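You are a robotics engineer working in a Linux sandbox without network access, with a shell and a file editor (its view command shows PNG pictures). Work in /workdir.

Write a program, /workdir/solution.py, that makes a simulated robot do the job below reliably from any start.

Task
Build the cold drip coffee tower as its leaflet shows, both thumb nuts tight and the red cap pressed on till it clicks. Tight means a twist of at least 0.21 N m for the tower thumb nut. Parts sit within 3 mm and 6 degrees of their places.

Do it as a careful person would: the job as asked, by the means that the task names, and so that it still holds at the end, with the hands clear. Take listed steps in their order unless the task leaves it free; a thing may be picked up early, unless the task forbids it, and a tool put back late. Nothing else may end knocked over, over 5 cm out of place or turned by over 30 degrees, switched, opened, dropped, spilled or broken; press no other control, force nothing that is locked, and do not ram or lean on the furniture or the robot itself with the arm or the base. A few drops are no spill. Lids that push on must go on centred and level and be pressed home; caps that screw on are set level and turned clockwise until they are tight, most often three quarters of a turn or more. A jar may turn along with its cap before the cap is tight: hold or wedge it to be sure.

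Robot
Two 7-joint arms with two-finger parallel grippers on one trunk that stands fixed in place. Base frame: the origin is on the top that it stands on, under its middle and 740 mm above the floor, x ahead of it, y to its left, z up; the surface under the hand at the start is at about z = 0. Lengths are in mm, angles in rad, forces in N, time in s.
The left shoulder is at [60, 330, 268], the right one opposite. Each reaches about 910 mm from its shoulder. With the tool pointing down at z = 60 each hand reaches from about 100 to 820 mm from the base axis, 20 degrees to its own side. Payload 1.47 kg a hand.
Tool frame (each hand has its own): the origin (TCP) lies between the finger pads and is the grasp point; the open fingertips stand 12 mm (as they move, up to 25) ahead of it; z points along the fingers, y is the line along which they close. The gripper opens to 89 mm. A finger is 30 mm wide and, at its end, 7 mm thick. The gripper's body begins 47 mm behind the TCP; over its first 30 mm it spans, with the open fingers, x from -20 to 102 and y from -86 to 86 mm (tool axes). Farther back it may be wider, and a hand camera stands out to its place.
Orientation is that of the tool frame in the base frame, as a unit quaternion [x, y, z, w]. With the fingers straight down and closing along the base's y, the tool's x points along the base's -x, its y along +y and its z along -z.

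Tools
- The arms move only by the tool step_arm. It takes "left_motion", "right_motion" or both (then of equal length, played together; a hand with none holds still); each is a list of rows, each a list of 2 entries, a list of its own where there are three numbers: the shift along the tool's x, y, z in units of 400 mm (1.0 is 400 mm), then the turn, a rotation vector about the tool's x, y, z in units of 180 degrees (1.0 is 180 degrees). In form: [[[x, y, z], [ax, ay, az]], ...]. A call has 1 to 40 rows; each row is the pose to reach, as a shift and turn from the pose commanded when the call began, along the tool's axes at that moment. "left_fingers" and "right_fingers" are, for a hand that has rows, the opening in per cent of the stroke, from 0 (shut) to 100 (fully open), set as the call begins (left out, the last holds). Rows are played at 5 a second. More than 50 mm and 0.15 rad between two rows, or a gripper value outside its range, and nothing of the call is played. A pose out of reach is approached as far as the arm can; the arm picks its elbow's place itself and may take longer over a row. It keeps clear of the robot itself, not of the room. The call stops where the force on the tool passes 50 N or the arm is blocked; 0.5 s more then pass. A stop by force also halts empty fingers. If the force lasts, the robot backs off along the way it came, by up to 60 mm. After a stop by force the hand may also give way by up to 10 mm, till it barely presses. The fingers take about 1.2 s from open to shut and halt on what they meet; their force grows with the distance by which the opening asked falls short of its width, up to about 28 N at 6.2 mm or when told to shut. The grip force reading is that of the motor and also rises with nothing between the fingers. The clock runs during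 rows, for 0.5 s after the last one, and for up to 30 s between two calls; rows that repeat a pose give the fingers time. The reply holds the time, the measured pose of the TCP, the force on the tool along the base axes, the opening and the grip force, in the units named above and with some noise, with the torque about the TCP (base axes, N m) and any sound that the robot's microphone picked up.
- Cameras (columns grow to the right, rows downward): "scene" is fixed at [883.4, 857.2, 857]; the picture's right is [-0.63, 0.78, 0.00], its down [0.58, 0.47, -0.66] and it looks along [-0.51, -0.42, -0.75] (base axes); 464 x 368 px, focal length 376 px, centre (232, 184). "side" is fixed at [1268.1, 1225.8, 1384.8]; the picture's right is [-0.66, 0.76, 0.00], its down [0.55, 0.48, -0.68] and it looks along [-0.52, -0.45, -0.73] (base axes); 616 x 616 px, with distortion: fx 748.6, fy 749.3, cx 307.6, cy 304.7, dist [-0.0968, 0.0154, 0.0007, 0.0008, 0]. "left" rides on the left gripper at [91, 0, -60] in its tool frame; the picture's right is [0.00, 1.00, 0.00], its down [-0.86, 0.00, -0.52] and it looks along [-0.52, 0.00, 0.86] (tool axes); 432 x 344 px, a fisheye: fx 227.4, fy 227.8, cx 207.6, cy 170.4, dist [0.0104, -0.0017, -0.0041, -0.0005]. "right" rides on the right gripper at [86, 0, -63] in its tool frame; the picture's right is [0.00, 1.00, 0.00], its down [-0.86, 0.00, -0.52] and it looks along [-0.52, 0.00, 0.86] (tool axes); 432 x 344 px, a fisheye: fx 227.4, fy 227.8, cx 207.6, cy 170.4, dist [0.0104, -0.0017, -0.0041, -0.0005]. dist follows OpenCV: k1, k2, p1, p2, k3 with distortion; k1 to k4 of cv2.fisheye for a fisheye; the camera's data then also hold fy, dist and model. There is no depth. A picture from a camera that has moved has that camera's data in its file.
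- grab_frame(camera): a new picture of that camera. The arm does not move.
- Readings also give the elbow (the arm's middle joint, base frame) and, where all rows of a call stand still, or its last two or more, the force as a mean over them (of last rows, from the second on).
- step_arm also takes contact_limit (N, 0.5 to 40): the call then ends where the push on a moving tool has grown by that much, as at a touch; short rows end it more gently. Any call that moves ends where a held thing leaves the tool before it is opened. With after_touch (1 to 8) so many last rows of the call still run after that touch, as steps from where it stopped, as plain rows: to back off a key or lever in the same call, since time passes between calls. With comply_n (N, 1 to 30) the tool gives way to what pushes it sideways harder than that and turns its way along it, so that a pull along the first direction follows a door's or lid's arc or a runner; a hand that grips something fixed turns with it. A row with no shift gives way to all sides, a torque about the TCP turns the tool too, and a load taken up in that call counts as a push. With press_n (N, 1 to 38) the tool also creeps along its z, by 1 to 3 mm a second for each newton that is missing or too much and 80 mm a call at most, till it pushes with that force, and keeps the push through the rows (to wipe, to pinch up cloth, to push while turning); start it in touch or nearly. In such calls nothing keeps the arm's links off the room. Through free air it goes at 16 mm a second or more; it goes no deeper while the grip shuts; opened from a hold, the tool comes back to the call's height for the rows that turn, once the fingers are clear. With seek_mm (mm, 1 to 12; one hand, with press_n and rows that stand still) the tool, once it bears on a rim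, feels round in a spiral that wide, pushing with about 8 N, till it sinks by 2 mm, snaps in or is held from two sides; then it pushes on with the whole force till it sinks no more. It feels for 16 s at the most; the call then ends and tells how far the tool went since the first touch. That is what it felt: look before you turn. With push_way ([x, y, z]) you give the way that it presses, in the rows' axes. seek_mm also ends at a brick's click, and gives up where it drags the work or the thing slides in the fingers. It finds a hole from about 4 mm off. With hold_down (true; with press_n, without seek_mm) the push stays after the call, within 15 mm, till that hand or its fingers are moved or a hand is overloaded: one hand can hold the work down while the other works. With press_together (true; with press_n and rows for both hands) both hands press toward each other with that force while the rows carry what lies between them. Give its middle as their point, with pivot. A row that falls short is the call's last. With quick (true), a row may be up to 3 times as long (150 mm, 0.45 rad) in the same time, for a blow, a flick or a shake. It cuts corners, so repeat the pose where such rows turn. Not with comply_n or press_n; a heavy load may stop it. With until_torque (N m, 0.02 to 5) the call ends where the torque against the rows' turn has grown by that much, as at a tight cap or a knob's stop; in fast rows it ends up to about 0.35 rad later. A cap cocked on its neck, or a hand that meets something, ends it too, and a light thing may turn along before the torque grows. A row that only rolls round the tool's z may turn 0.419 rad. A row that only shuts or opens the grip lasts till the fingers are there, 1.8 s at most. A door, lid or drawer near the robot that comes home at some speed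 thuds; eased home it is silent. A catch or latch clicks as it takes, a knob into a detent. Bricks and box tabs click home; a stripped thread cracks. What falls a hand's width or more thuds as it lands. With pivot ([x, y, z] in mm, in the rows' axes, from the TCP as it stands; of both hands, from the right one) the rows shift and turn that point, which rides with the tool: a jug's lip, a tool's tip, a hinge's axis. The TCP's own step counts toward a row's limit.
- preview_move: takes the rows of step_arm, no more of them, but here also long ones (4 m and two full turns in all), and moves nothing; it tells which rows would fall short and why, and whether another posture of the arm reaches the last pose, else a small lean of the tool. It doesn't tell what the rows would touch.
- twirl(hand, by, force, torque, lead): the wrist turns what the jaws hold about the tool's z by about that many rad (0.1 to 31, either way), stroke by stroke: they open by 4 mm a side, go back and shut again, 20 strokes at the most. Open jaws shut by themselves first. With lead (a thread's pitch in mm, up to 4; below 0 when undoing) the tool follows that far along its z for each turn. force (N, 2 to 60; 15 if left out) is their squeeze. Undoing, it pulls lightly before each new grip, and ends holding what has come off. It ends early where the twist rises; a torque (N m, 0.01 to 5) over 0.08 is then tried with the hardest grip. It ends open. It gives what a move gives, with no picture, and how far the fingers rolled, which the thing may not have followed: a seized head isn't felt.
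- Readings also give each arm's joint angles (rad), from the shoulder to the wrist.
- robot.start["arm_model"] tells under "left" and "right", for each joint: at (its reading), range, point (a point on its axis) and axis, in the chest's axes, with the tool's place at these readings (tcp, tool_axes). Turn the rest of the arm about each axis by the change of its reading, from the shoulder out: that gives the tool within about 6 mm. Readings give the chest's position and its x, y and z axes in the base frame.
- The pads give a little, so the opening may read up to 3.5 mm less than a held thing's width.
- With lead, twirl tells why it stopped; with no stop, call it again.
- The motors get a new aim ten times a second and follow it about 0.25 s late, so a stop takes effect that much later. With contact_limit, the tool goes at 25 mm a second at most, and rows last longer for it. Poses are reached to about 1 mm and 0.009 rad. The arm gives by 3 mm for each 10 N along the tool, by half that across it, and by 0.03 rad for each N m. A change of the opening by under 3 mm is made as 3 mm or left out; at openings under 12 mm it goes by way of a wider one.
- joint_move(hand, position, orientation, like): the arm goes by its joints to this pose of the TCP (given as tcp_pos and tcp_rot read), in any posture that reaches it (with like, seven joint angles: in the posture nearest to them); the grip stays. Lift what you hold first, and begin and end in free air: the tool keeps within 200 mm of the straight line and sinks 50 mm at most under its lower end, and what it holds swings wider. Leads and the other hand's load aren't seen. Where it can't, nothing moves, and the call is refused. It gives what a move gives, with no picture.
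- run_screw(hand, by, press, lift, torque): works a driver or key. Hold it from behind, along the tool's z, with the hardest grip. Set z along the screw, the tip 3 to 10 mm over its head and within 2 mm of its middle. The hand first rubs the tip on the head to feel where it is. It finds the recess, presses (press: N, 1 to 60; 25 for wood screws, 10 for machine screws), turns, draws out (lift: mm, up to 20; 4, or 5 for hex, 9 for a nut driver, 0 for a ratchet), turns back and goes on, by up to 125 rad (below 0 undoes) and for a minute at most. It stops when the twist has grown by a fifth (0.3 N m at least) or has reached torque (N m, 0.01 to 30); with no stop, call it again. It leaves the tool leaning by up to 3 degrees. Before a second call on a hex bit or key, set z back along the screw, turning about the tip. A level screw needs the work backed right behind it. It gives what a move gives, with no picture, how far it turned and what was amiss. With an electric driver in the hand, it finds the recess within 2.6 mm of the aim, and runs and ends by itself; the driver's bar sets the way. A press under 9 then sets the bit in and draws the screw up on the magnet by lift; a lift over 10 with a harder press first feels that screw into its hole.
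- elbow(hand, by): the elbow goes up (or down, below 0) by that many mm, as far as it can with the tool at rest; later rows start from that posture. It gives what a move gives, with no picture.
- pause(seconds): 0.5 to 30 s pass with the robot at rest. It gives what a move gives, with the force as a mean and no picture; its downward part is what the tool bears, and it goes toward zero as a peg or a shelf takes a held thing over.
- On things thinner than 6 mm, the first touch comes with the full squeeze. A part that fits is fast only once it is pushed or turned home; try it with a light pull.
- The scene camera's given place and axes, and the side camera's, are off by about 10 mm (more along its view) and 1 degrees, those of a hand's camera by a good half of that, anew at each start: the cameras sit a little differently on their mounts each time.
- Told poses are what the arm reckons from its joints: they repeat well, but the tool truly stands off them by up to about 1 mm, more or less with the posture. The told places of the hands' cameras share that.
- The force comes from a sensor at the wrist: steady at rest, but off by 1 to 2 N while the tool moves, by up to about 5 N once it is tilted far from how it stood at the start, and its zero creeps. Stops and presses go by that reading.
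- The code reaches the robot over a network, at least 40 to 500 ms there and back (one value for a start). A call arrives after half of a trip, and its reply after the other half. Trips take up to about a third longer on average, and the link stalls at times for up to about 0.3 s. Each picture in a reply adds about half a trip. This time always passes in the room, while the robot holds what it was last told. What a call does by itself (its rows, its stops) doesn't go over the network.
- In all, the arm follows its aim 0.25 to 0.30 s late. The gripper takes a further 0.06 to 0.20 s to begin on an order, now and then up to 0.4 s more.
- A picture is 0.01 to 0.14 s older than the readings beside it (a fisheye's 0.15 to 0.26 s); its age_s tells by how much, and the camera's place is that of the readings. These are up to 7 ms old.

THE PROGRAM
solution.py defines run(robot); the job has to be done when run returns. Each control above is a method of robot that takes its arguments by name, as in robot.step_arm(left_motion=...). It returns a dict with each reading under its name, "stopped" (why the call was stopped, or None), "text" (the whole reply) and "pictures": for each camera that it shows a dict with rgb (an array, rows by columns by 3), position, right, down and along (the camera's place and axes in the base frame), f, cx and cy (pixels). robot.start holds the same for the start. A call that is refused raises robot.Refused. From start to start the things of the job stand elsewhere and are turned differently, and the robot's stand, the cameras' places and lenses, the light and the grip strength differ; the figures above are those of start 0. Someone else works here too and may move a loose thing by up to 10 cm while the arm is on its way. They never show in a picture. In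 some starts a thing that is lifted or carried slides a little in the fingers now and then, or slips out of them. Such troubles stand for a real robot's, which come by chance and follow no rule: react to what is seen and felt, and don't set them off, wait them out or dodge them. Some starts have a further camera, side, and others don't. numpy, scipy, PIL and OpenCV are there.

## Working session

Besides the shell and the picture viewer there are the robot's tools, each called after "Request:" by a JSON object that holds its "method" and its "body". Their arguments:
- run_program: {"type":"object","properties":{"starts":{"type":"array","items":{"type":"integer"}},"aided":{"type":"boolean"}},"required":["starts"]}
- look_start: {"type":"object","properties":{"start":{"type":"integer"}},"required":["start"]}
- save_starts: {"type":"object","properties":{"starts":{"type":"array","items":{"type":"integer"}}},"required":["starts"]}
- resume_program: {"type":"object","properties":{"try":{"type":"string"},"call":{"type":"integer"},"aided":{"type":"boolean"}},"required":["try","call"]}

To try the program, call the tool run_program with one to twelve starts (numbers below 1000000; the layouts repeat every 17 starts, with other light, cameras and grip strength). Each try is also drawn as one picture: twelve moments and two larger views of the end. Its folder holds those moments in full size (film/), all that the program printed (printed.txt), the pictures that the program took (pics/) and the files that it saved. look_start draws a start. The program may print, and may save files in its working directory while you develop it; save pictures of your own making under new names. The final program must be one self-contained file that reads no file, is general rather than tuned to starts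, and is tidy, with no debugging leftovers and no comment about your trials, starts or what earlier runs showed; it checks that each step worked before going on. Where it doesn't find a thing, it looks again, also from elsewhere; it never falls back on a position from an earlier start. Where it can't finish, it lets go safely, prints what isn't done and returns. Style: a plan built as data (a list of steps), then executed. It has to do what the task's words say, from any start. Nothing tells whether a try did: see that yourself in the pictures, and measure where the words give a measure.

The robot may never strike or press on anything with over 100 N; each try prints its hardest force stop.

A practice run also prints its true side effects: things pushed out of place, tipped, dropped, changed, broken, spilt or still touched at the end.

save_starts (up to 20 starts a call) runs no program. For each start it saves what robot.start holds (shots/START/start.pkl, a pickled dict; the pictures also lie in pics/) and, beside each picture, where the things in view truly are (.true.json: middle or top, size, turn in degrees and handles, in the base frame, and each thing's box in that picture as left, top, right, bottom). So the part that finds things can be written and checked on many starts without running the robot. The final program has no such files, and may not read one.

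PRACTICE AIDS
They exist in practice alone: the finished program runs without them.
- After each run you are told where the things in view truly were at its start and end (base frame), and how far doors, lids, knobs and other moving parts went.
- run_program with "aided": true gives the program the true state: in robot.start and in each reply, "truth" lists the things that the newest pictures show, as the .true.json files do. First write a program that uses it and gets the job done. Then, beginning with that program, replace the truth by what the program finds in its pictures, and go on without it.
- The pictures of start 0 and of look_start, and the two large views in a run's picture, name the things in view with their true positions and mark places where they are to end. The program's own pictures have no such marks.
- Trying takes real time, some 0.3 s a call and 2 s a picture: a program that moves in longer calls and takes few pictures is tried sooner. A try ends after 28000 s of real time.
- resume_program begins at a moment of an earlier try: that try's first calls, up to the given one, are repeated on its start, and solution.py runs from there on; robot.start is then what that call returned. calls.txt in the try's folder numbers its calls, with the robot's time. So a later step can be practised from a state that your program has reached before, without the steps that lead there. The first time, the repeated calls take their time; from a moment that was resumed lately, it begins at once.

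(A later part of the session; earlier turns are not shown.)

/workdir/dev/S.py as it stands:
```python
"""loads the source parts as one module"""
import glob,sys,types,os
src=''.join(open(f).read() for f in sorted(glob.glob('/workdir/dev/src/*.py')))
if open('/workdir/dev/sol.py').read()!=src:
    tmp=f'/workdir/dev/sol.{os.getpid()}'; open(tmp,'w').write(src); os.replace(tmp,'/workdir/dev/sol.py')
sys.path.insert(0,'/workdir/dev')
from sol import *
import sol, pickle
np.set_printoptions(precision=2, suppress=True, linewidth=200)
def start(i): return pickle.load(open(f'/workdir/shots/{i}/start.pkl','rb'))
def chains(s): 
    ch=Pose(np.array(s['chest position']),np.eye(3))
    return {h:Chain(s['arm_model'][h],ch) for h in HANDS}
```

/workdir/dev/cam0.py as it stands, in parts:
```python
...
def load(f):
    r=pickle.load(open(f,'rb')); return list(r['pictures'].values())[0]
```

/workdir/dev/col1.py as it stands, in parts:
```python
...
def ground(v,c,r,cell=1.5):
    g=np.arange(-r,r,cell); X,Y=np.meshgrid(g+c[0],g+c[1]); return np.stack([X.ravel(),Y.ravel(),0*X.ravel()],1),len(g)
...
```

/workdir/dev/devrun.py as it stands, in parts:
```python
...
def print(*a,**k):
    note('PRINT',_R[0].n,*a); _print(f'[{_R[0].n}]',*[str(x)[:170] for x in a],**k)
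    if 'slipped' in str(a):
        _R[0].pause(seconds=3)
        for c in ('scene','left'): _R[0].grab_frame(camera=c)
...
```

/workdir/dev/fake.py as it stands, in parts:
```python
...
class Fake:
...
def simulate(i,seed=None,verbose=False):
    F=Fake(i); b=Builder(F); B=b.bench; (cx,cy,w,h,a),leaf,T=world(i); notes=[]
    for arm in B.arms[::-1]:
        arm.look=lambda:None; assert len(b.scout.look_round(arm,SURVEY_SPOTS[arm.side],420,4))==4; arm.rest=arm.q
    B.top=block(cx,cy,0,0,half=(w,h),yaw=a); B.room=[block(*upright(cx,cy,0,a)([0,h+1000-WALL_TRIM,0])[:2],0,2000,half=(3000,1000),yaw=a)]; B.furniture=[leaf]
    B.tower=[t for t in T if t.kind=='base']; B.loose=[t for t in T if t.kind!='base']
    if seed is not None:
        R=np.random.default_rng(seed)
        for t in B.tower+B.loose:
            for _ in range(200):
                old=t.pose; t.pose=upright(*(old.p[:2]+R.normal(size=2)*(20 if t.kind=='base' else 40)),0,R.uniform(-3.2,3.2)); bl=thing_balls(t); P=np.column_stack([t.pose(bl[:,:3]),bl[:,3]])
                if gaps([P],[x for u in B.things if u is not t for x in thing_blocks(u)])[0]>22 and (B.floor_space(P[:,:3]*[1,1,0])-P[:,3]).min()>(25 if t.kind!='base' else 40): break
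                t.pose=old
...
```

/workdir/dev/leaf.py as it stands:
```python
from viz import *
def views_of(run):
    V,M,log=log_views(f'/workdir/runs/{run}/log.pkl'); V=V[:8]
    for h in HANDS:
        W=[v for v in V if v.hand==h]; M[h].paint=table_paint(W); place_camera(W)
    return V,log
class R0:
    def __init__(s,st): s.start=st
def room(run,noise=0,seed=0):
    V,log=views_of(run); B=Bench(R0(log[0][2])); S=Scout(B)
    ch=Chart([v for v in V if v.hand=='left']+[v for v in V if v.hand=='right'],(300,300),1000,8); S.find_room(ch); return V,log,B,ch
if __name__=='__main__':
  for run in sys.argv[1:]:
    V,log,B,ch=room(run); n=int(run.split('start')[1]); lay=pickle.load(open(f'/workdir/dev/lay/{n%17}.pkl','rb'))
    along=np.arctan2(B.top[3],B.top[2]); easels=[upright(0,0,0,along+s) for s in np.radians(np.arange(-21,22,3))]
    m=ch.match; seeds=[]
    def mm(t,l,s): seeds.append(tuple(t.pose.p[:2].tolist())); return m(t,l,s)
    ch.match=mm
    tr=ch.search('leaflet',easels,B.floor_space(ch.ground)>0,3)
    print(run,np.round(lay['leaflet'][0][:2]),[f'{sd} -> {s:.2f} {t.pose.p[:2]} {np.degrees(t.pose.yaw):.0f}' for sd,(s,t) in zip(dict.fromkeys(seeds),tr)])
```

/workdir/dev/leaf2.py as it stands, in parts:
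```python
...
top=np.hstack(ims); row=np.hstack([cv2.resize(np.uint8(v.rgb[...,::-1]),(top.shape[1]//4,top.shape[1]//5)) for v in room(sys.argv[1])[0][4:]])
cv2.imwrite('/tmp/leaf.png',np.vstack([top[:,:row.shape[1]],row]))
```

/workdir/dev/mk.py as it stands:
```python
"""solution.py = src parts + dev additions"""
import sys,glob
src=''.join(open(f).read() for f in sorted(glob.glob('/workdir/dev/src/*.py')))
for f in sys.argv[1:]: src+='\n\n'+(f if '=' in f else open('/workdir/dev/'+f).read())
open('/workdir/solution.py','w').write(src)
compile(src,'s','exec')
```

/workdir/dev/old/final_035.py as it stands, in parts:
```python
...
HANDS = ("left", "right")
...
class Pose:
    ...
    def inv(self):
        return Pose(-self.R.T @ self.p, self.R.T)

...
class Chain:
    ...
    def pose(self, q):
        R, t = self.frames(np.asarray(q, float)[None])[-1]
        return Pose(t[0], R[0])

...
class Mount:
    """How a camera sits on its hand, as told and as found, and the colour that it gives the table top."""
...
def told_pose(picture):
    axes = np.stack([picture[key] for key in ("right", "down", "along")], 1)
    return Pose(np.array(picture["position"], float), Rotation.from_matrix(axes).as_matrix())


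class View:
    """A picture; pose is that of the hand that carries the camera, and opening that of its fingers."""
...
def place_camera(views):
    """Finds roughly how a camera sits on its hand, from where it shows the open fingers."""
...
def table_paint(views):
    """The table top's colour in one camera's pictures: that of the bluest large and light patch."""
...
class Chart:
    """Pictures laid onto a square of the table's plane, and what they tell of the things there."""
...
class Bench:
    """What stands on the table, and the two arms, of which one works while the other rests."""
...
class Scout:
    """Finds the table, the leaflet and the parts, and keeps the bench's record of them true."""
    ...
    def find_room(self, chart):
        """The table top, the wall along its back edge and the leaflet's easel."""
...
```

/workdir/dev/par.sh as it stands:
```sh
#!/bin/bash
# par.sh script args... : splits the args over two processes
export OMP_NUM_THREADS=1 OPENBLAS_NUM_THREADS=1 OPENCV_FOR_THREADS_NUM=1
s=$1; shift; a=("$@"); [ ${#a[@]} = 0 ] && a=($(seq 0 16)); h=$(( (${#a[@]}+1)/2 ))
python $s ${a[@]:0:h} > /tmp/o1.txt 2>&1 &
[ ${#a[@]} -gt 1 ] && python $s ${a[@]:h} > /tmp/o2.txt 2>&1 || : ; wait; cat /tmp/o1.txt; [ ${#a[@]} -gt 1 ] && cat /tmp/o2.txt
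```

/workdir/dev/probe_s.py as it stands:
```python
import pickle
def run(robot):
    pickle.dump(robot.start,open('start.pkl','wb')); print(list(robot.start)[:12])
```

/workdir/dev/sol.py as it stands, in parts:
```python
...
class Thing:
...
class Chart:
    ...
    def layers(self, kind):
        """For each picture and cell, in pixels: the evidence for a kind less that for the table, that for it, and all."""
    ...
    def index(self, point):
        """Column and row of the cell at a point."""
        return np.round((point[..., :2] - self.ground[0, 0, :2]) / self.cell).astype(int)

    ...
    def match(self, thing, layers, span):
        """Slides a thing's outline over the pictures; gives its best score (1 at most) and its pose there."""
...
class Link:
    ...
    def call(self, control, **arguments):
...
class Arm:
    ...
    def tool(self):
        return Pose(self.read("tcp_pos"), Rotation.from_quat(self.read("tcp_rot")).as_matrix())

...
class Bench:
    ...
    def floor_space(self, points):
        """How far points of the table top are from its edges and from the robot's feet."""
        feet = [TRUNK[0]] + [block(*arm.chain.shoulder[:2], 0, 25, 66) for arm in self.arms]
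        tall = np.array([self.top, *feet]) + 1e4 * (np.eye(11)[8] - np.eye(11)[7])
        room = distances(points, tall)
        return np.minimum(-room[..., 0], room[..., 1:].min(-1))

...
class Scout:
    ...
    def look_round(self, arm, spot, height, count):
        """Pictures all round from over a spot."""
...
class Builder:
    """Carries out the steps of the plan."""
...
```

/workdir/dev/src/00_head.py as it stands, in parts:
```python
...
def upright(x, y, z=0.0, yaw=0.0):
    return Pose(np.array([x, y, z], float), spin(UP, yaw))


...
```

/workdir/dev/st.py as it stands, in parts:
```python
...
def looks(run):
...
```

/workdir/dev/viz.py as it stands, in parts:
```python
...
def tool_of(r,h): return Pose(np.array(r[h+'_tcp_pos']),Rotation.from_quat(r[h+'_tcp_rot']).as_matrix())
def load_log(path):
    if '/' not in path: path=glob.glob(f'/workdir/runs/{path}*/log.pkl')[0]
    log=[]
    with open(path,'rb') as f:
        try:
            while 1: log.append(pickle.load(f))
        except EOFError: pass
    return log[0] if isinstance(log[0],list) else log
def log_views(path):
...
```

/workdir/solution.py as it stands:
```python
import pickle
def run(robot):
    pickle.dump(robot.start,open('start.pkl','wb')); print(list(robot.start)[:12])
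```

Request:
{"method": "resume_program", "body": {"try": "035_start312", "call": 20}}

```text
start 312: the program ran to its end; ended at 27 s after 0 calls; force stops 0; side effects: none; picture: runs/044_start312/film.png
truly, at the start (base frame, mm): drip tower base middle [267.0, 394.0, 106.0], turned -9.0 degrees; amber carafe middle [379.0, 143.0, 33.0], turned 176.0 degrees; tower shelf middle [88.0, 187.0, 6.0], turned 147.0 degrees; white filter cup middle [521.0, 60.0, 27.0], turned 17.0 degrees; stemmed sieve middle [417.0, 272.0, 32.0], turned 159.0 degrees; black drip spreader middle [279.0, 180.0, 8.0], turned -4.0 degrees; brass post sleeve middle [341.0, 258.0, 33.0], turned 20.0 degrees; brass post sleeve middle [454.0, 568.0, 33.0], turned -66.0 degrees; tower shelf middle [311.0, 564.0, 6.0], turned -154.0 degrees; clear water jar middle [287.0, 707.0, 34.0], turned -104.0 degrees; drip valve middle [396.0, 752.0, 44.0], turned -170.0 degrees; wooden jar lid middle [473.0, 698.0, 8.0], turned -81.0 degrees; tower thumb nut middle [387.0, 69.0, 8.0], turned 102.0 degrees; tower thumb nut middle [439.0, 393.0, 8.0], turned -140.0 degrees; red valve cap middle [522.0, 420.0, 8.0], turned -32.0 degrees
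truly, at the end (base frame, mm): drip tower base middle [267.0, 394.0, 106.0], turned -9.0 degrees; amber carafe middle [379.0, 143.0, 33.0], turned 176.0 degrees; tower shelf middle [88.0, 187.0, 6.0], turned 147.0 degrees; white filter cup middle [521.0, 60.0, 27.0], turned 17.0 degrees; stemmed sieve middle [417.0, 272.0, 32.0], turned 159.0 degrees; black drip spreader middle [279.0, 180.0, 8.0], turned -4.0 degrees; brass post sleeve middle [341.0, 258.0, 33.0], turned 20.0 degrees; brass post sleeve middle [454.0, 568.0, 33.0], turned -66.0 degrees; tower shelf middle [311.0, 564.0, 6.0], turned -154.0 degrees; clear water jar middle [287.0, 707.0, 34.0], turned -104.0 degrees; drip valve middle [396.0, 752.0, 44.0], turned -170.0 degrees; wooden jar lid middle [473.0, 698.0, 8.0], turned -81.0 degrees; tower thumb nut middle [387.0, 69.0, 8.0], turned 102.0 degrees; tower thumb nut middle [439.0, 393.0, 8.0], turned -140.0 degrees; red valve cap middle [522.0, 420.0, 8.0], turned -32.0 degrees
['stopped', 'text', 'time_s', 'left_tcp_pos', 'left_tcp_rot', 'left_contact_force', 'left_moment', 'left_opening', 'left_gripper_force', 'left_joint angles', 'left_elbow', 'right_tcp_pos']
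```

```bash
cd /workdir; cp dev/old/final_035.py solution.py; cd dev; python - <<'EOF'
from viz import *
a=pickle.load(open('/workdir/runs/044_start312/start.pkl','rb')); log=load_log('/workdir/runs/037_start312/log.pkl'); b=log[20][2]
print(a['pictures'].keys(), b['pictures'].keys(), np.round(a['left_joint angles'],3), np.round(log[19][2]['left_joint angles'],3))
A,Bb=a['pictures']['left'],b['pictures']['left']; print(A['position'],Bb['position']); d=A['rgb'].astype(float)-Bb['rgb']; print(d.mean((0,1)),d.std())
L=[]
with open('/workdir/runs/037_start312/looks.pkl','rb') as f:
    while True:
        try: L.append(pickle.load(f))
        except EOFError: break
print(L[0]['arms'][0]['rest'],L[0]['arms'][1]['rest'],[(k,p[0].round()) for k,p in L[0]['loose']])
EOF
sed -n 75,235p src/30_see.py
```

```text
dict_keys(['left']) dict_keys(['left']) [-0.58 -0.43  0.31  1.88  0.13  1.67  0.65] [-0.58 -0.43  0.31  1.88  0.13  1.67  0.65]
[451.7 448.9 482.8] [451.6 449.6 482.7]
[0.71 0.73 0.77] 7.207410191800537
[-0.97 -0.22 -0.02  1.57 -0.01  1.79  0.01] [-1.03 -0.22  0.02  1.58  0.01  1.79 -0.01] [('shelf', array([312., 565.,   0.])), ('shelf', array([ 88., 188.,  -0.])), ('carafe', array([379., 143.,  -0.])), ('cup', array([521.,  59.,   0.])), ('spreader', array([278., 181.,  -0.])), ('lid', array([474., 698.,  -0.])), ('jar', array([287., 707.,  -0.])), ('sieve', array([417., 272.,   0.])), ('sleeve', array([341., 259.,  -0.])), ('sleeve', array([454., 568.,  -0.])), ('valve', array([397., 753.,  -0.])), ('nut', array([386.,  69.,  -0.])), ('nut', array([439., 393.,   0.])), ('cap', array([522., 419.,  -0.]))]
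    flat = pixels.reshape(-1, 2).astype(np.float32)
    padded = np.resize(flat, (len(flat) // 1024 + 1, 1024, 2))
    values = cv2.remap(image, padded, None, smooth, borderMode=cv2.BORDER_REPLICATE)
    return values.reshape(-1, *image.shape[2:])[:len(flat)].reshape(*pixels.shape[:-1], *image.shape[2:])


@dataclass
class Edges:
    """The visible edge points of one thing in one view, and where the picture shows them."""
    view: View
    thing: Thing
    points: np.ndarray
    normals: np.ndarray
    numbers: np.ndarray
    sorts: np.ndarray
    found: np.ndarray = None
    weights: np.ndarray = None

    @property
    def worth(self):
        return np.where(self.sorts == CREASE, 0.5, 1)

    def pixels(self, shift=0.0):
        return self.view.project(self.thing.pose(self.points) + shift)

    def contrast(self, pixels):
        def tones(across):
            return sample(self.view.tones, pixels + across * self.normals)

        step = np.linalg.norm(tones(0.7) - tones(-0.7), axis=-1)
        if not (self.sorts == BAND).any():
            return step
        ridge = 2 * tones(0)[..., 0] - tones(1.5)[..., 0] - tones(-1.5)[..., 0]
        return np.where(self.sorts == BAND, np.maximum(ridge, 0), step)

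    def search(self, span):
        """Finds, across each edge point, the nearest clear step in the picture."""
        pixels, offsets = self.pixels(), np.arange(-span - 0.5, span + 0.6, 0.5)
        steps = self.contrast(pixels + offsets[:, None, None] * self.normals)
        before, middle, after = steps[:-2], steps[1:-1], steps[2:]
        merit = middle * ((middle > before) & (middle >= after)) / (1 + (offsets[1:-1, None] / (0.6 * span)) ** 2)
        best, each = merit.argmax(0), np.arange(len(pixels))
        before, middle, after = before[best, each], middle[best, each], after[best, each]
        offset = offsets[1:-1][best] + 0.25 * (after - before) / np.maximum(2 * middle - before - after, 1e-6)
        self.found = pixels + np.clip(offset, -span, span)[:, None] * self.normals
        self.weights = (merit[best, each] > 0) * middle ** 2 / (middle ** 2 + 0.08 ** 2) * self.worth
        return self

    def misses(self, shift=0.0):
        return ((self.pixels(shift) - self.found) * self.normals).sum(-1)


def edges_of(view, thing, others=(), every=2.0):
    eye = thing.pose.inv()(view.camera.p)
    points, along, numbers, sorts = edge_points(thing.shape, eye, every * np.linalg.norm(eye) / view.lens["f"])
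    placed = thing.pose(points)
    pixels = view.project(placed)
    run = view.project(thing.pose(points + 0.5 * along)) - pixels
    keep = view.inside(pixels, 4)
    keep[keep] = ~view.hidden(placed[keep], [thing, *(other for other in others if other is not thing)])
    return Edges(view, thing, points[keep], unit(run[keep, ::-1] * [1, -1]), numbers[keep], sorts[keep])


def nudged(pose, step):
    """A pose shifted along, and turned about, its own axes."""
    return pose @ Pose(np.asarray(step[:3], float), turn(step[3:]))


def adjust(edges, spreads, homes, cut):
    """One robust least-squares step. spreads: how far the pose of each thing, mount or view may stray from home."""
    slots = {key: np.arange(6 * k, 6 * k + 6) for k, key in enumerate(spreads)}
    prior = 1 / np.maximum(np.concatenate(list(spreads.values())), 1e-6) ** 2
    strays = [homes[key].inv() @ key.pose for key in spreads]
    normal, pull = np.diag(prior), prior * np.concatenate([np.r_[s.p, turn_of(s.R)] for s in strays])
    for e in edges:
        miss, placed = e.misses(), e.thing.pose(e.points)
        slope = (e.misses(0.05 * np.eye(3)[:, None]) - miss).T / 0.05
        movers = [(key, frame, sign) for key, frame, sign in
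                  ((e.thing, e.thing.pose, 1), (e.view.mount, e.view.camera, -1), (e.view, e.view.pose, -1)) if key in slots]
        jacobian = np.hstack([sign * np.hstack([slope @ frame.R, np.cross(placed - frame.p, slope) @ frame.R])
                              for _, frame, sign in movers])
        slot = np.concatenate([slots[key] for key, _, _ in movers])
        weight = e.weights * np.maximum(1 - (miss / cut) ** 2, 0) ** 2 / 1.5 ** 2
        normal[np.ix_(slot, slot)] += jacobian.T @ (weight[:, None] * jacobian)
        pull[slot] += jacobian.T @ (weight * miss)
    step = -np.linalg.solve(normal, pull)
    for key, slot in slots.items():
        key.pose = nudged(key.pose, step[slot])
    return normal


def fit(pairs, spreads, others=(), spans=(4, 2.5, 1.5, 1.5), homes=None):
    """Moves things (and camera mounts) until their edges lie on those of the pictures; pairs are (view, thing)."""
    homes = {key: key.pose for key in spreads} | (homes or {})
    for span in spans:
        edges = [e.search(span) for e in (edges_of(view, thing, others) for view, thing in pairs) if len(e.points) > 5]
        for cut in (1.5 * span, span, 0.8 * span):
            adjust(edges, spreads, homes, cut)
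    return edges


def agreement(edges):
    """The share of a fitted thing's edges that the pictures bear out."""
    borne = [e.weights * np.exp(-(e.misses() / 0.8) ** 2) for e in edges]
    return sum(b.sum() for b in borne) / (sum(e.worth.sum() for e in edges) + 5)


def best_fit(views, kind, poses, spread, others, spans=(4, 2.5, 1.5, 1.5)):
    """Fits a part from each of several poses; gives the best agreement and the pose that has it."""
    trials = [Thing(kind, pose) for pose in poses]
    scores = [agreement(fit([(view, trial) for view in views], {trial: spread}, others, spans)) for trial in trials]
    return max(scores), trials[np.argmax(scores)].pose


def finger_edges(views, blur=0.01):
    """The edges of the open fingers, on a picture made of the lightest background that the views have."""
    rgb = cv2.GaussianBlur(np.max([view.rgb for view in views if view.opening > WIDEST - 1], 0), (0, 0), blur)
    view = View(views[0].lens | {"rgb": rgb}, views[0].mount)
    points, along, numbers, _ = edge_points(FINGER_EDGES, view.camera.p, 0.5)
    run = view.project(points + 0.5 * along) - view.project(points)
    fingers = Thing("fingers", ORIGIN, FINGER_EDGES)
    return Edges(view, fingers, points, unit(run[:, ::-1] * [1, -1]), numbers, np.full(len(points), OUTLINE))


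def standing(thing, stray):
    """How far a thing that rests on the table may stray from its pose in a fit."""
    vertical = np.abs(thing.pose.R[2]) > 0.7
    turns = thing.kind in ("base", "shelf") or not vertical[2]
    return np.r_[np.where(vertical, 0.3, stray), vertical * turns * stray / 100]


MOUNT_SPREAD = np.array([6, 6, 12, 0.012, 0.012, 0.012])


def place_camera(views):
    """Finds roughly how a camera sits on its hand, from where it shows the open fingers."""
    mount = views[0].mount
    edges = finger_edges(views, 2.5)
    across, along = np.arange(-16.0, 17, 2), np.arange(-36.0, 37, 2)
    shifts = np.array(list(itertools.product(across, across, along))) @ mount.pose.R.T
    merit = [edges.contrast(edges.pixels(-some[:, None])).sum(1) for some in np.array_split(shifts, 12)]
    mount.pose = mount.pose.shifted(shifts[np.concatenate(merit).argmax()])
    for span in (5, 3):
        edges = [finger_edges(views).search(span)]
        for cut in (1.5 * span, span, 0.8 * span):
            adjust(edges, {mount: MOUNT_SPREAD * [1, 1, 1, 0.2, 0.2, 0.2]}, {mount: mount.told}, cut)


def calibrate(views, things, spans=(4, 2.5, 1.5, 1.5)):
    """Refines a camera's mount and the things' places together, from the open fingers and from several sides."""
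    mount = views[0].mount
    spreads = {thing: standing(thing, 30) for thing in things} | {view: np.repeat([0.4, 0.0012], 3) for view in views}
    homes = {key: key.pose for key in spreads} | {mount: mount.told}
    for span in spans:
        edges = [edges_of(view, thing, things) for view in views for thing in things
                 if np.linalg.norm(thing.pose.p - view.camera.p) < 750]
        edges = [e.search(span) for e in edges + [finger_edges(views)] if len(e.points) > 10]
        for cut in (1.5 * span, span, 0.8 * span):
            adjust(edges, spreads | {mount: MOUNT_SPREAD}, homes, cut)
```

```bash
cd /workdir; cat > dev/probe_many.py <<'EOF'
def run(robot):
    import pickle
    b=Builder(robot); B=b.bench; out=[]
    for arm in B.arms[::-1]:
        def look(arm=arm):
            arm.link.call('pause',seconds=0.5)
            out.append((arm.side,arm.tool.p,arm.tool.R,arm.opening,[arm.link.call('grab_frame',camera=arm.side)['pictures'][arm.side] for _ in range(8)]))
        arm.look=look
        b.scout.look_round(arm,SURVEY_SPOTS[arm.side],SURVEY_HEIGHT,4); arm.rest=arm.q
    pickle.dump((robot.start,out),open('many.pkl','wb'))
EOF
python dev/mk.py probe_many.py
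```

```text
(no output)
```

Request:
{"method": "run_program", "body": {"starts": [312], "aided": true}}

```text
start 312: the program ran to its end; ended at 37 s after 82 calls; force stops 0; side effects: none; picture: runs/045_start312/film.png
truly, at the start (base frame, mm): drip tower base middle [267.0, 394.0, 106.0], turned -9.0 degrees; amber carafe middle [379.0, 143.0, 33.0], turned 176.0 degrees; tower shelf middle [88.0, 187.0, 6.0], turned 147.0 degrees; white filter cup middle [521.0, 60.0, 27.0], turned 17.0 degrees; stemmed sieve middle [417.0, 272.0, 32.0], turned 159.0 degrees; black drip spreader middle [279.0, 180.0, 8.0], turned -4.0 degrees; brass post sleeve middle [341.0, 258.0, 33.0], turned 20.0 degrees; brass post sleeve middle [454.0, 568.0, 33.0], turned -66.0 degrees; tower shelf middle [311.0, 564.0, 6.0], turned -154.0 degrees; clear water jar middle [287.0, 707.0, 34.0], turned -104.0 degrees; drip valve middle [396.0, 752.0, 44.0], turned -170.0 degrees; wooden jar lid middle [473.0, 698.0, 8.0], turned -81.0 degrees; tower thumb nut middle [387.0, 69.0, 8.0], turned 102.0 degrees; tower thumb nut middle [439.0, 393.0, 8.0], turned -140.0 degrees; red valve cap middle [522.0, 420.0, 8.0], turned -32.0 degrees
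truly, at the end (base frame, mm): drip tower base middle [267.0, 394.0, 106.0], turned -9.0 degrees; amber carafe middle [379.0, 143.0, 33.0], turned 176.0 degrees; tower shelf middle [88.0, 187.0, 6.0], turned 147.0 degrees; white filter cup middle [521.0, 60.0, 27.0], turned 17.0 degrees; stemmed sieve middle [417.0, 272.0, 32.0], turned 159.0 degrees; black drip spreader middle [279.0, 180.0, 8.0], turned -4.0 degrees; brass post sleeve middle [341.0, 258.0, 33.0], turned 20.0 degrees; brass post sleeve middle [454.0, 568.0, 33.0], turned -66.0 degrees; tower shelf middle [311.0, 564.0, 6.0], turned -154.0 degrees; clear water jar middle [287.0, 707.0, 34.0], turned -104.0 degrees; drip valve middle [396.0, 752.0, 44.0], turned -170.0 degrees; wooden jar lid middle [473.0, 698.0, 8.0], turned -81.0 degrees; tower thumb nut middle [387.0, 69.0, 8.0], turned 102.0 degrees; tower thumb nut middle [439.0, 393.0, 8.0], turned -140.0 degrees; red valve cap middle [522.0, 420.0, 8.0], turned -32.0 degrees
```

```bash
cd /workdir; cp dev/old/final_035.py solution.py; cd dev; cat > leaf4.py <<'EOF'
from leaf import *
s,out=pickle.load(open(glob.glob('/workdir/runs/045_start312/many.pkl')[0],'rb'))
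def trial(seed):
    R=np.random.default_rng(seed); M={h:Mount(*[tool_of(s,h).inv()@told_pose(s['pictures'][h])]*2) for h in HANDS}; V=[]
    for h,p,Rm,op,pics in out:
        w=View(pics[R.integers(len(pics))],M[h],Pose(p,Rm),op); w.hand=h; V.append(w)
    for h in HANDS:
        W=[v for v in V if v.hand==h]; M[h].paint=table_paint(W); place_camera(W)
    B=Bench(R0(s)); S=Scout(B); ch=Chart(V[4:]+V[:4],(300,300),1000,8); se=ch.search; res=[]
    ch.search=lambda *a:(res.extend(se(*a)),res)[1]
    S.find_room(ch); return B,ch,res,M,V
if __name__=='__main__':
  for seed in map(int,sys.argv[1:]):
    B,ch,res,M,V=trial(seed)
    print(np.round(B.top[:6],2)[[0,1,4,5]].round(-1),round(B.top[2],2),[f'{s:.1f} {t.pose.p[:2]} {np.degrees(t.pose.yaw):.0f}' for s,t in res],flush=True)
EOF
./par.sh leaf4.py $(seq 0 119) | sort | uniq -c | cut -c1-200
```

```text
      3 [190. 360. 730. 400.] 0.0 ['0.6 [-44. 628.] 102', '0.5 [-60. 684.] 102', '0.4 [-12. 492.] 102']
      2 [190. 360. 730. 400.] 0.01 ['0.6 [-44. 628.] 101', '0.5 [-60. 684.] 101', '0.4 [-12. 492.] 101']
     38 [190. 360. 730. 400.] 0.01 ['0.6 [-44. 628.] 101', '0.5 [-60. 684.] 104', '0.3 [-12. 492.] 101']
     77 [190. 360. 730. 400.] 0.01 ['0.6 [-44. 628.] 101', '0.5 [-60. 684.] 104', '0.4 [-12. 492.] 101']
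```

```bash
cd /workdir/dev; cat > pat.py <<'EOF'
from fake3 import *
import fake,re
st0=fake.start; fake.start=lambda i:st0(312)
def pattern(names):
    return [len(m) for m in re.findall('j+',''.join(n[0] for n in names))]
def calls(run): return [l.split()[3] for l in open(f'/workdir/runs/{run}/calls.txt')][26:]
d=pickle.load(open('/workdir/runs/037_start312/looks.pkl','rb')); T=lambda l:[Thing(k,Pose(*p)) for k,p in l]
import fake3
def sim(tag,change):
    def layout(seed,B):
        B.tower,B.loose,B.furniture,B.top,B.room=T(d['tower']),T(d['loose']),T(d['furniture']),d['top'],[list(d['room'][0])]; change(B); names.clear()
    fake3.layout=layout; names=[]
    class G(Fake):
        def joint_move(s,**k): names.append('j'); return Fake.joint_move(s,**k)
        def step_arm(s,**k): names.append('s'); return Fake.step_arm(s,**k)
    fake3.Fake=G; sol.DICE=np.random.default_rng(0)
    fake3.simulate(6); print(tag,pattern(names))
def leaf(B): B.furniture[0].pose=upright(-12,492,0,B.furniture[0].pose.yaw)
for a in sys.argv[1:]:
    if a=='0': print('035',pattern(calls('035_start312'))); print('037',pattern(calls('037_start312'))); sim('true',lambda B:0)
    if a=='1': sim('false leaf',leaf)
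EOF
./par.sh pat.py 0 1 | cut -c1-400
```

```text
035 [10, 6, 4, 3, 3, 6, 8, 6, 8, 2, 3, 1, 4, 4, 4, 2, 2, 4, 3, 2, 6]
037 [11, 3, 10, 4, 3, 3, 6, 7, 3, 2, 6, 4, 4, 1, 7, 1, 6, 3, 8, 5, 4, 6, 4, 7, 1, 3]
ok 6 [267. 395.] | 736s odd 0 cpu 22
true [11, 3, 10, 5, 2, 3, 6, 7, 3, 6, 4, 4, 1, 7, 1, 6, 3, 8, 5, 4, 5, 4, 7, 1]
FAIL 6 [267. 395.] [[11:tighten the nut on the other post []: the wrist has no room to turn/no arm can get at the nut]] | 739s odd 0 cpu 20
false leaf [10, 6, 5, 2, 3, 6, 9, 6, 3, 8, 2, 3, 1, 4, 5, 2, 3, 2, 2, 3, 2, 5, 3, 4, 5, 3, 4, 1]
```

```bash
cd /workdir; cp dev/probe_s.py solution.py
```

```text
(no output)
```

Request:
{"method": "resume_program", "body": {"try": "035_start312", "call": 23}}

```text
start 312: the program ran to its end; ended at 30 s after 0 calls; force stops 0; side effects: none; picture: runs/046_start312/film.png
truly, at the start (base frame, mm): drip tower base middle [267.0, 394.0, 106.0], turned -9.0 degrees; amber carafe middle [379.0, 143.0, 33.0], turned 176.0 degrees; tower shelf middle [88.0, 187.0, 6.0], turned 147.0 degrees; white filter cup middle [521.0, 60.0, 27.0], turned 17.0 degrees; stemmed sieve middle [417.0, 272.0, 32.0], turned 159.0 degrees; black drip spreader middle [279.0, 180.0, 8.0], turned -4.0 degrees; brass post sleeve middle [341.0, 258.0, 33.0], turned 20.0 degrees; brass post sleeve middle [454.0, 568.0, 33.0], turned -66.0 degrees; tower shelf middle [311.0, 564.0, 6.0], turned -154.0 degrees; clear water jar middle [287.0, 707.0, 34.0], turned -104.0 degrees; drip valve middle [396.0, 752.0, 44.0], turned -170.0 degrees; wooden jar lid middle [473.0, 698.0, 8.0], turned -81.0 degrees; tower thumb nut middle [387.0, 69.0, 8.0], turned 102.0 degrees; tower thumb nut middle [439.0, 393.0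, 8.0], turned -140.0 degrees; red valve cap middle [522.0, 420.0, 8.0], turned -32.0 degrees
truly, at the end (base frame, mm): drip tower base middle [267.0, 394.0, 106.0], turned -9.0 degrees; amber carafe middle [379.0, 143.0, 33.0], turned 176.0 degrees; tower shelf middle [88.0, 187.0, 6.0], turned 147.0 degrees; white filter cup middle [521.0, 60.0, 27.0], turned 17.0 degrees; stemmed sieve middle [417.0, 272.0, 32.0], turned 159.0 degrees; black drip spreader middle [279.0, 180.0, 8.0], turned -4.0 degrees; brass post sleeve middle [341.0, 258.0, 33.0], turned 20.0 degrees; brass post sleeve middle [454.0, 568.0, 33.0], turned -66.0 degrees; tower shelf middle [311.0, 564.0, 6.0], turned -154.0 degrees; clear water jar middle [287.0, 707.0, 34.0], turned -104.0 degrees; drip valve middle [396.0, 752.0, 44.0], turned -170.0 degrees; wooden jar lid middle [473.0, 698.0, 8.0], turned -81.0 degrees; tower thumb nut middle [387.0, 69.0, 8.0], turned 102.0 degrees; tower thumb nut middle [439.0, 393.0, 8.0], turned -140.0 degrees; red valve cap middle [522.0, 420.0, 8.0], turned -32.0 degrees
['stopped', 'text', 'time_s', 'left_tcp_pos', 'left_tcp_rot', 'left_contact_force', 'left_moment', 'left_opening', 'left_gripper_force', 'left_joint angles', 'left_elbow', 'right_tcp_pos']
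```

Request:
{"method": "resume_program", "body": {"try": "035_start312", "call": 26}}

```text
start 312: the program ran to its end; ended at 34 s after 0 calls; force stops 0; side effects: none; picture: runs/047_start312/film.png
truly, at the start (base frame, mm): drip tower base middle [267.0, 394.0, 106.0], turned -9.0 degrees; amber carafe middle [379.0, 143.0, 33.0], turned 176.0 degrees; tower shelf middle [88.0, 187.0, 6.0], turned 147.0 degrees; white filter cup middle [521.0, 60.0, 27.0], turned 17.0 degrees; stemmed sieve middle [417.0, 272.0, 32.0], turned 159.0 degrees; black drip spreader middle [279.0, 180.0, 8.0], turned -4.0 degrees; brass post sleeve middle [341.0, 258.0, 33.0], turned 20.0 degrees; brass post sleeve middle [454.0, 568.0, 33.0], turned -66.0 degrees; tower shelf middle [311.0, 564.0, 6.0], turned -154.0 degrees; clear water jar middle [287.0, 707.0, 34.0], turned -104.0 degrees; drip valve middle [396.0, 752.0, 44.0], turned -170.0 degrees; wooden jar lid middle [473.0, 698.0, 8.0], turned -81.0 degrees; tower thumb nut middle [387.0, 69.0, 8.0], turned 102.0 degrees; tower thumb nut middle [439.0, 393.0, 8.0], turned -140.0 degrees; red valve cap middle [522.0, 420.0, 8.0], turned -32.0 degrees
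truly, at the end (base frame, mm): drip tower base middle [267.0, 394.0, 106.0], turned -9.0 degrees; amber carafe middle [379.0, 143.0, 33.0], turned 176.0 degrees; tower shelf middle [88.0, 187.0, 6.0], turned 147.0 degrees; white filter cup middle [521.0, 60.0, 27.0], turned 17.0 degrees; stemmed sieve middle [417.0, 272.0, 32.0], turned 159.0 degrees; black drip spreader middle [279.0, 180.0, 8.0], turned -4.0 degrees; brass post sleeve middle [341.0, 258.0, 33.0], turned 20.0 degrees; brass post sleeve middle [454.0, 568.0, 33.0], turned -66.0 degrees; tower shelf middle [311.0, 564.0, 6.0], turned -154.0 degrees; clear water jar middle [287.0, 707.0, 34.0], turned -104.0 degrees; drip valve middle [396.0, 752.0, 44.0], turned -170.0 degrees; wooden jar lid middle [473.0, 698.0, 8.0], turned -81.0 degrees; tower thumb nut middle [387.0, 69.0, 8.0], turned 102.0 degrees; tower thumb nut middle [439.0, 393.0, 8.0], turned -140.0 degrees; red valve cap middle [522.0, 420.0, 8.0], turned -32.0 degrees
['stopped', 'text', 'time_s', 'left_tcp_pos', 'left_tcp_rot', 'left_contact_force', 'left_moment', 'left_opening', 'left_gripper_force', 'left_joint angles', 'left_elbow', 'right_tcp_pos']
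```

Request:
{"method": "resume_program", "body": {"try": "035_start312", "call": 17}}

```text
start 312: the program ran to its end; ended at 23 s after 0 calls; force stops 0; side effects: none; picture: runs/048_start312/film.png
truly, at the start (base frame, mm): drip tower base middle [267.0, 394.0, 106.0], turned -9.0 degrees; amber carafe middle [379.0, 143.0, 33.0], turned 176.0 degrees; tower shelf middle [88.0, 187.0, 6.0], turned 147.0 degrees; white filter cup middle [521.0, 60.0, 27.0], turned 17.0 degrees; stemmed sieve middle [417.0, 272.0, 32.0], turned 159.0 degrees; black drip spreader middle [279.0, 180.0, 8.0], turned -4.0 degrees; brass post sleeve middle [341.0, 258.0, 33.0], turned 20.0 degrees; brass post sleeve middle [454.0, 568.0, 33.0], turned -66.0 degrees; tower shelf middle [311.0, 564.0, 6.0], turned -154.0 degrees; clear water jar middle [287.0, 707.0, 34.0], turned -104.0 degrees; drip valve middle [396.0, 752.0, 44.0], turned -170.0 degrees; wooden jar lid middle [473.0, 698.0, 8.0], turned -81.0 degrees; tower thumb nut middle [387.0, 69.0, 8.0], turned 102.0 degrees; tower thumb nut middle [439.0, 393.0, 8.0], turned -140.0 degrees; red valve cap middle [522.0, 420.0, 8.0], turned -32.0 degrees
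truly, at the end (base frame, mm): drip tower base middle [267.0, 394.0, 106.0], turned -9.0 degrees; amber carafe middle [379.0, 143.0, 33.0], turned 176.0 degrees; tower shelf middle [88.0, 187.0, 6.0], turned 147.0 degrees; white filter cup middle [521.0, 60.0, 27.0], turned 17.0 degrees; stemmed sieve middle [417.0, 272.0, 32.0], turned 159.0 degrees; black drip spreader middle [279.0, 180.0, 8.0], turned -4.0 degrees; brass post sleeve middle [341.0, 258.0, 33.0], turned 20.0 degrees; brass post sleeve middle [454.0, 568.0, 33.0], turned -66.0 degrees; tower shelf middle [311.0, 564.0, 6.0], turned -154.0 degrees; clear water jar middle [287.0, 707.0, 34.0], turned -104.0 degrees; drip valve middle [396.0, 752.0, 44.0], turned -170.0 degrees; wooden jar lid middle [473.0, 698.0, 8.0], turned -81.0 degrees; tower thumb nut middle [387.0, 69.0, 8.0], turned 102.0 degrees; tower thumb nut middle [439.0, 393.0, 8.0], turned -140.0 degrees; red valve cap middle [522.0, 420.0, 8.0], turned -32.0 degrees
['stopped', 'text', 'time_s', 'left_tcp_pos', 'left_tcp_rot', 'left_contact_force', 'left_moment', 'left_opening', 'left_gripper_force', 'left_joint angles', 'left_elbow', 'right_tcp_pos']
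```

```bash
cd /workdir; cp dev/old/final_035.py solution.py; cd dev; cat > leaf5.py <<'EOF'
from leaf import *
V0,M,log=log_views('/workdir/runs/037_start312/log.pkl'); s=log[0][2]
def build():
    M={h:Mount(*[tool_of(s,h).inv()@told_pose(s['pictures'][h])]*2) for h in HANDS}; V=[]
    for v in V0[:4]: w=View({**v.lens,'rgb':v.rgb},M['right'],v.pose,v.opening); w.hand='right'; V.append(w)
    for n,v in zip(('048','044','046','047'),V0[4:8]):
        r=pickle.load(open(f'/workdir/runs/{n}_start312/start.pkl','rb')); w=View(r['pictures']['left'],M['left'],tool_of(r,'left'),r['left_opening']); w.hand='left'; V.append(w)
        print(n,w.pose.p-v.pose.p,(w.rgb-v.rgb).mean((0,1)),(w.rgb-v.rgb).std())
    for h in HANDS:
        W=[v for v in V if v.hand==h]; M[h].paint=table_paint(W); place_camera(W); print(M[h].paint,(M[h].told.inv()@M[h].pose).p)
    return V
if __name__=='__main__':
    V=build(); B=Bench(R0(s)); S=Scout(B); ch=Chart(V[4:]+V[:4],(300,300),1000,8); se=ch.search; res=[]
    ch.search=lambda *a:(res.extend(se(*a)),res)[1]
    S.find_room(ch); print(np.round(B.top[:6],2),[f'{s:.2f} {t.pose.p[:2]} {np.degrees(t.pose.yaw):.0f}' for s,t in res])
EOF
python leaf5.py
```

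```text
048 [-0.3 -0.4  0.1] [-0.67 -0.65 -0.58] 6.7747345
044 [ 0.   0.1 -0.2] [0.71 0.73 0.77] 7.20741
046 [0.2 0.1 0.4] [-6.21 -6.34 -6.28] 7.036769
047 [ 0.   0.5 -0.6] [-1.11 -1.03 -0.9 ] 5.277427
[ 4.94 -0.21  0.02] [ 2.45 -8.77 -8.16]
[ 5.01 -0.24  0.03] [ 2.17 -2.56 -4.25]
[195.08 359.85   0.01   1.   729.72 394.77] ['0.60 [-12. 476.] 101', '0.49 [-52. 668.] 101', '0.09 [   4. -476.] 83']
```

```bash
cd /workdir/dev; cat > leaf6.py <<'EOF'
from leaf5 import *
V=build(); B=Bench(R0(s)); S=Scout(B); ch=Chart(V[4:]+V[:4],(300,300),1000,8); S.find_room(ch)
L=ch.layers('leaflet'); _,own,w=cv2.split(sum(L)); allowed=B.floor_space(ch.ground)>0
own=own/(w+0.002*64)*allowed*cv2.dilate(np.float32(~ch.bare),np.ones((3,3))); size=306
heat=cv2.GaussianBlur(own,(0,0),.25*size/8)-cv2.GaussianBlur(own,(0,0),.7*size/8); print(ch.ground[np.unravel_index(heat.argmax(),heat.shape)])
ims=[]
for im in (own,heat/heat.max(),*[l[...,1]/(l[...,2]+1e-3) for l in L[1:4]]):
    im=cv2.cvtColor(np.uint8(255*np.clip(im,0,1)),cv2.COLOR_GRAY2BGR); im=cv2.resize(im,None,fx=3,fy=3,interpolation=cv2.INTER_NEAREST)
    for pose,c in ((B.furniture[0].pose,(0,0,255)),(upright(-44,628,0,1.767),(0,255,0))):
        P=pose(np.array([[-210,-96,0],[210,-96,0],[210,96,0],[-210,96,0]])); cv2.polylines(im,[np.int32(ch.index(P)*3)],True,c)
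    ims.append(im[250:750,90:370])
cv2.imwrite('/tmp/leaf.png',np.hstack(ims))
print([(y,round(float(ch.match(Thing('leaflet',upright(-44-(y-628)*.2,y,0,1.767)),L,16)[0]),2)) for y in range(420,720,24)])
EOF
python leaf6.py | tail -2
```

```text
[-60. 580.   0.]
[(420, 0.46), (444, 0.55), (468, 0.61), (492, 0.61), (516, 0.58), (540, 0.5), (564, 0.45), (588, 0.59), (612, 0.79), (636, 0.78), (660, 0.61), (684, 0.51), (708, 0.49)]
```

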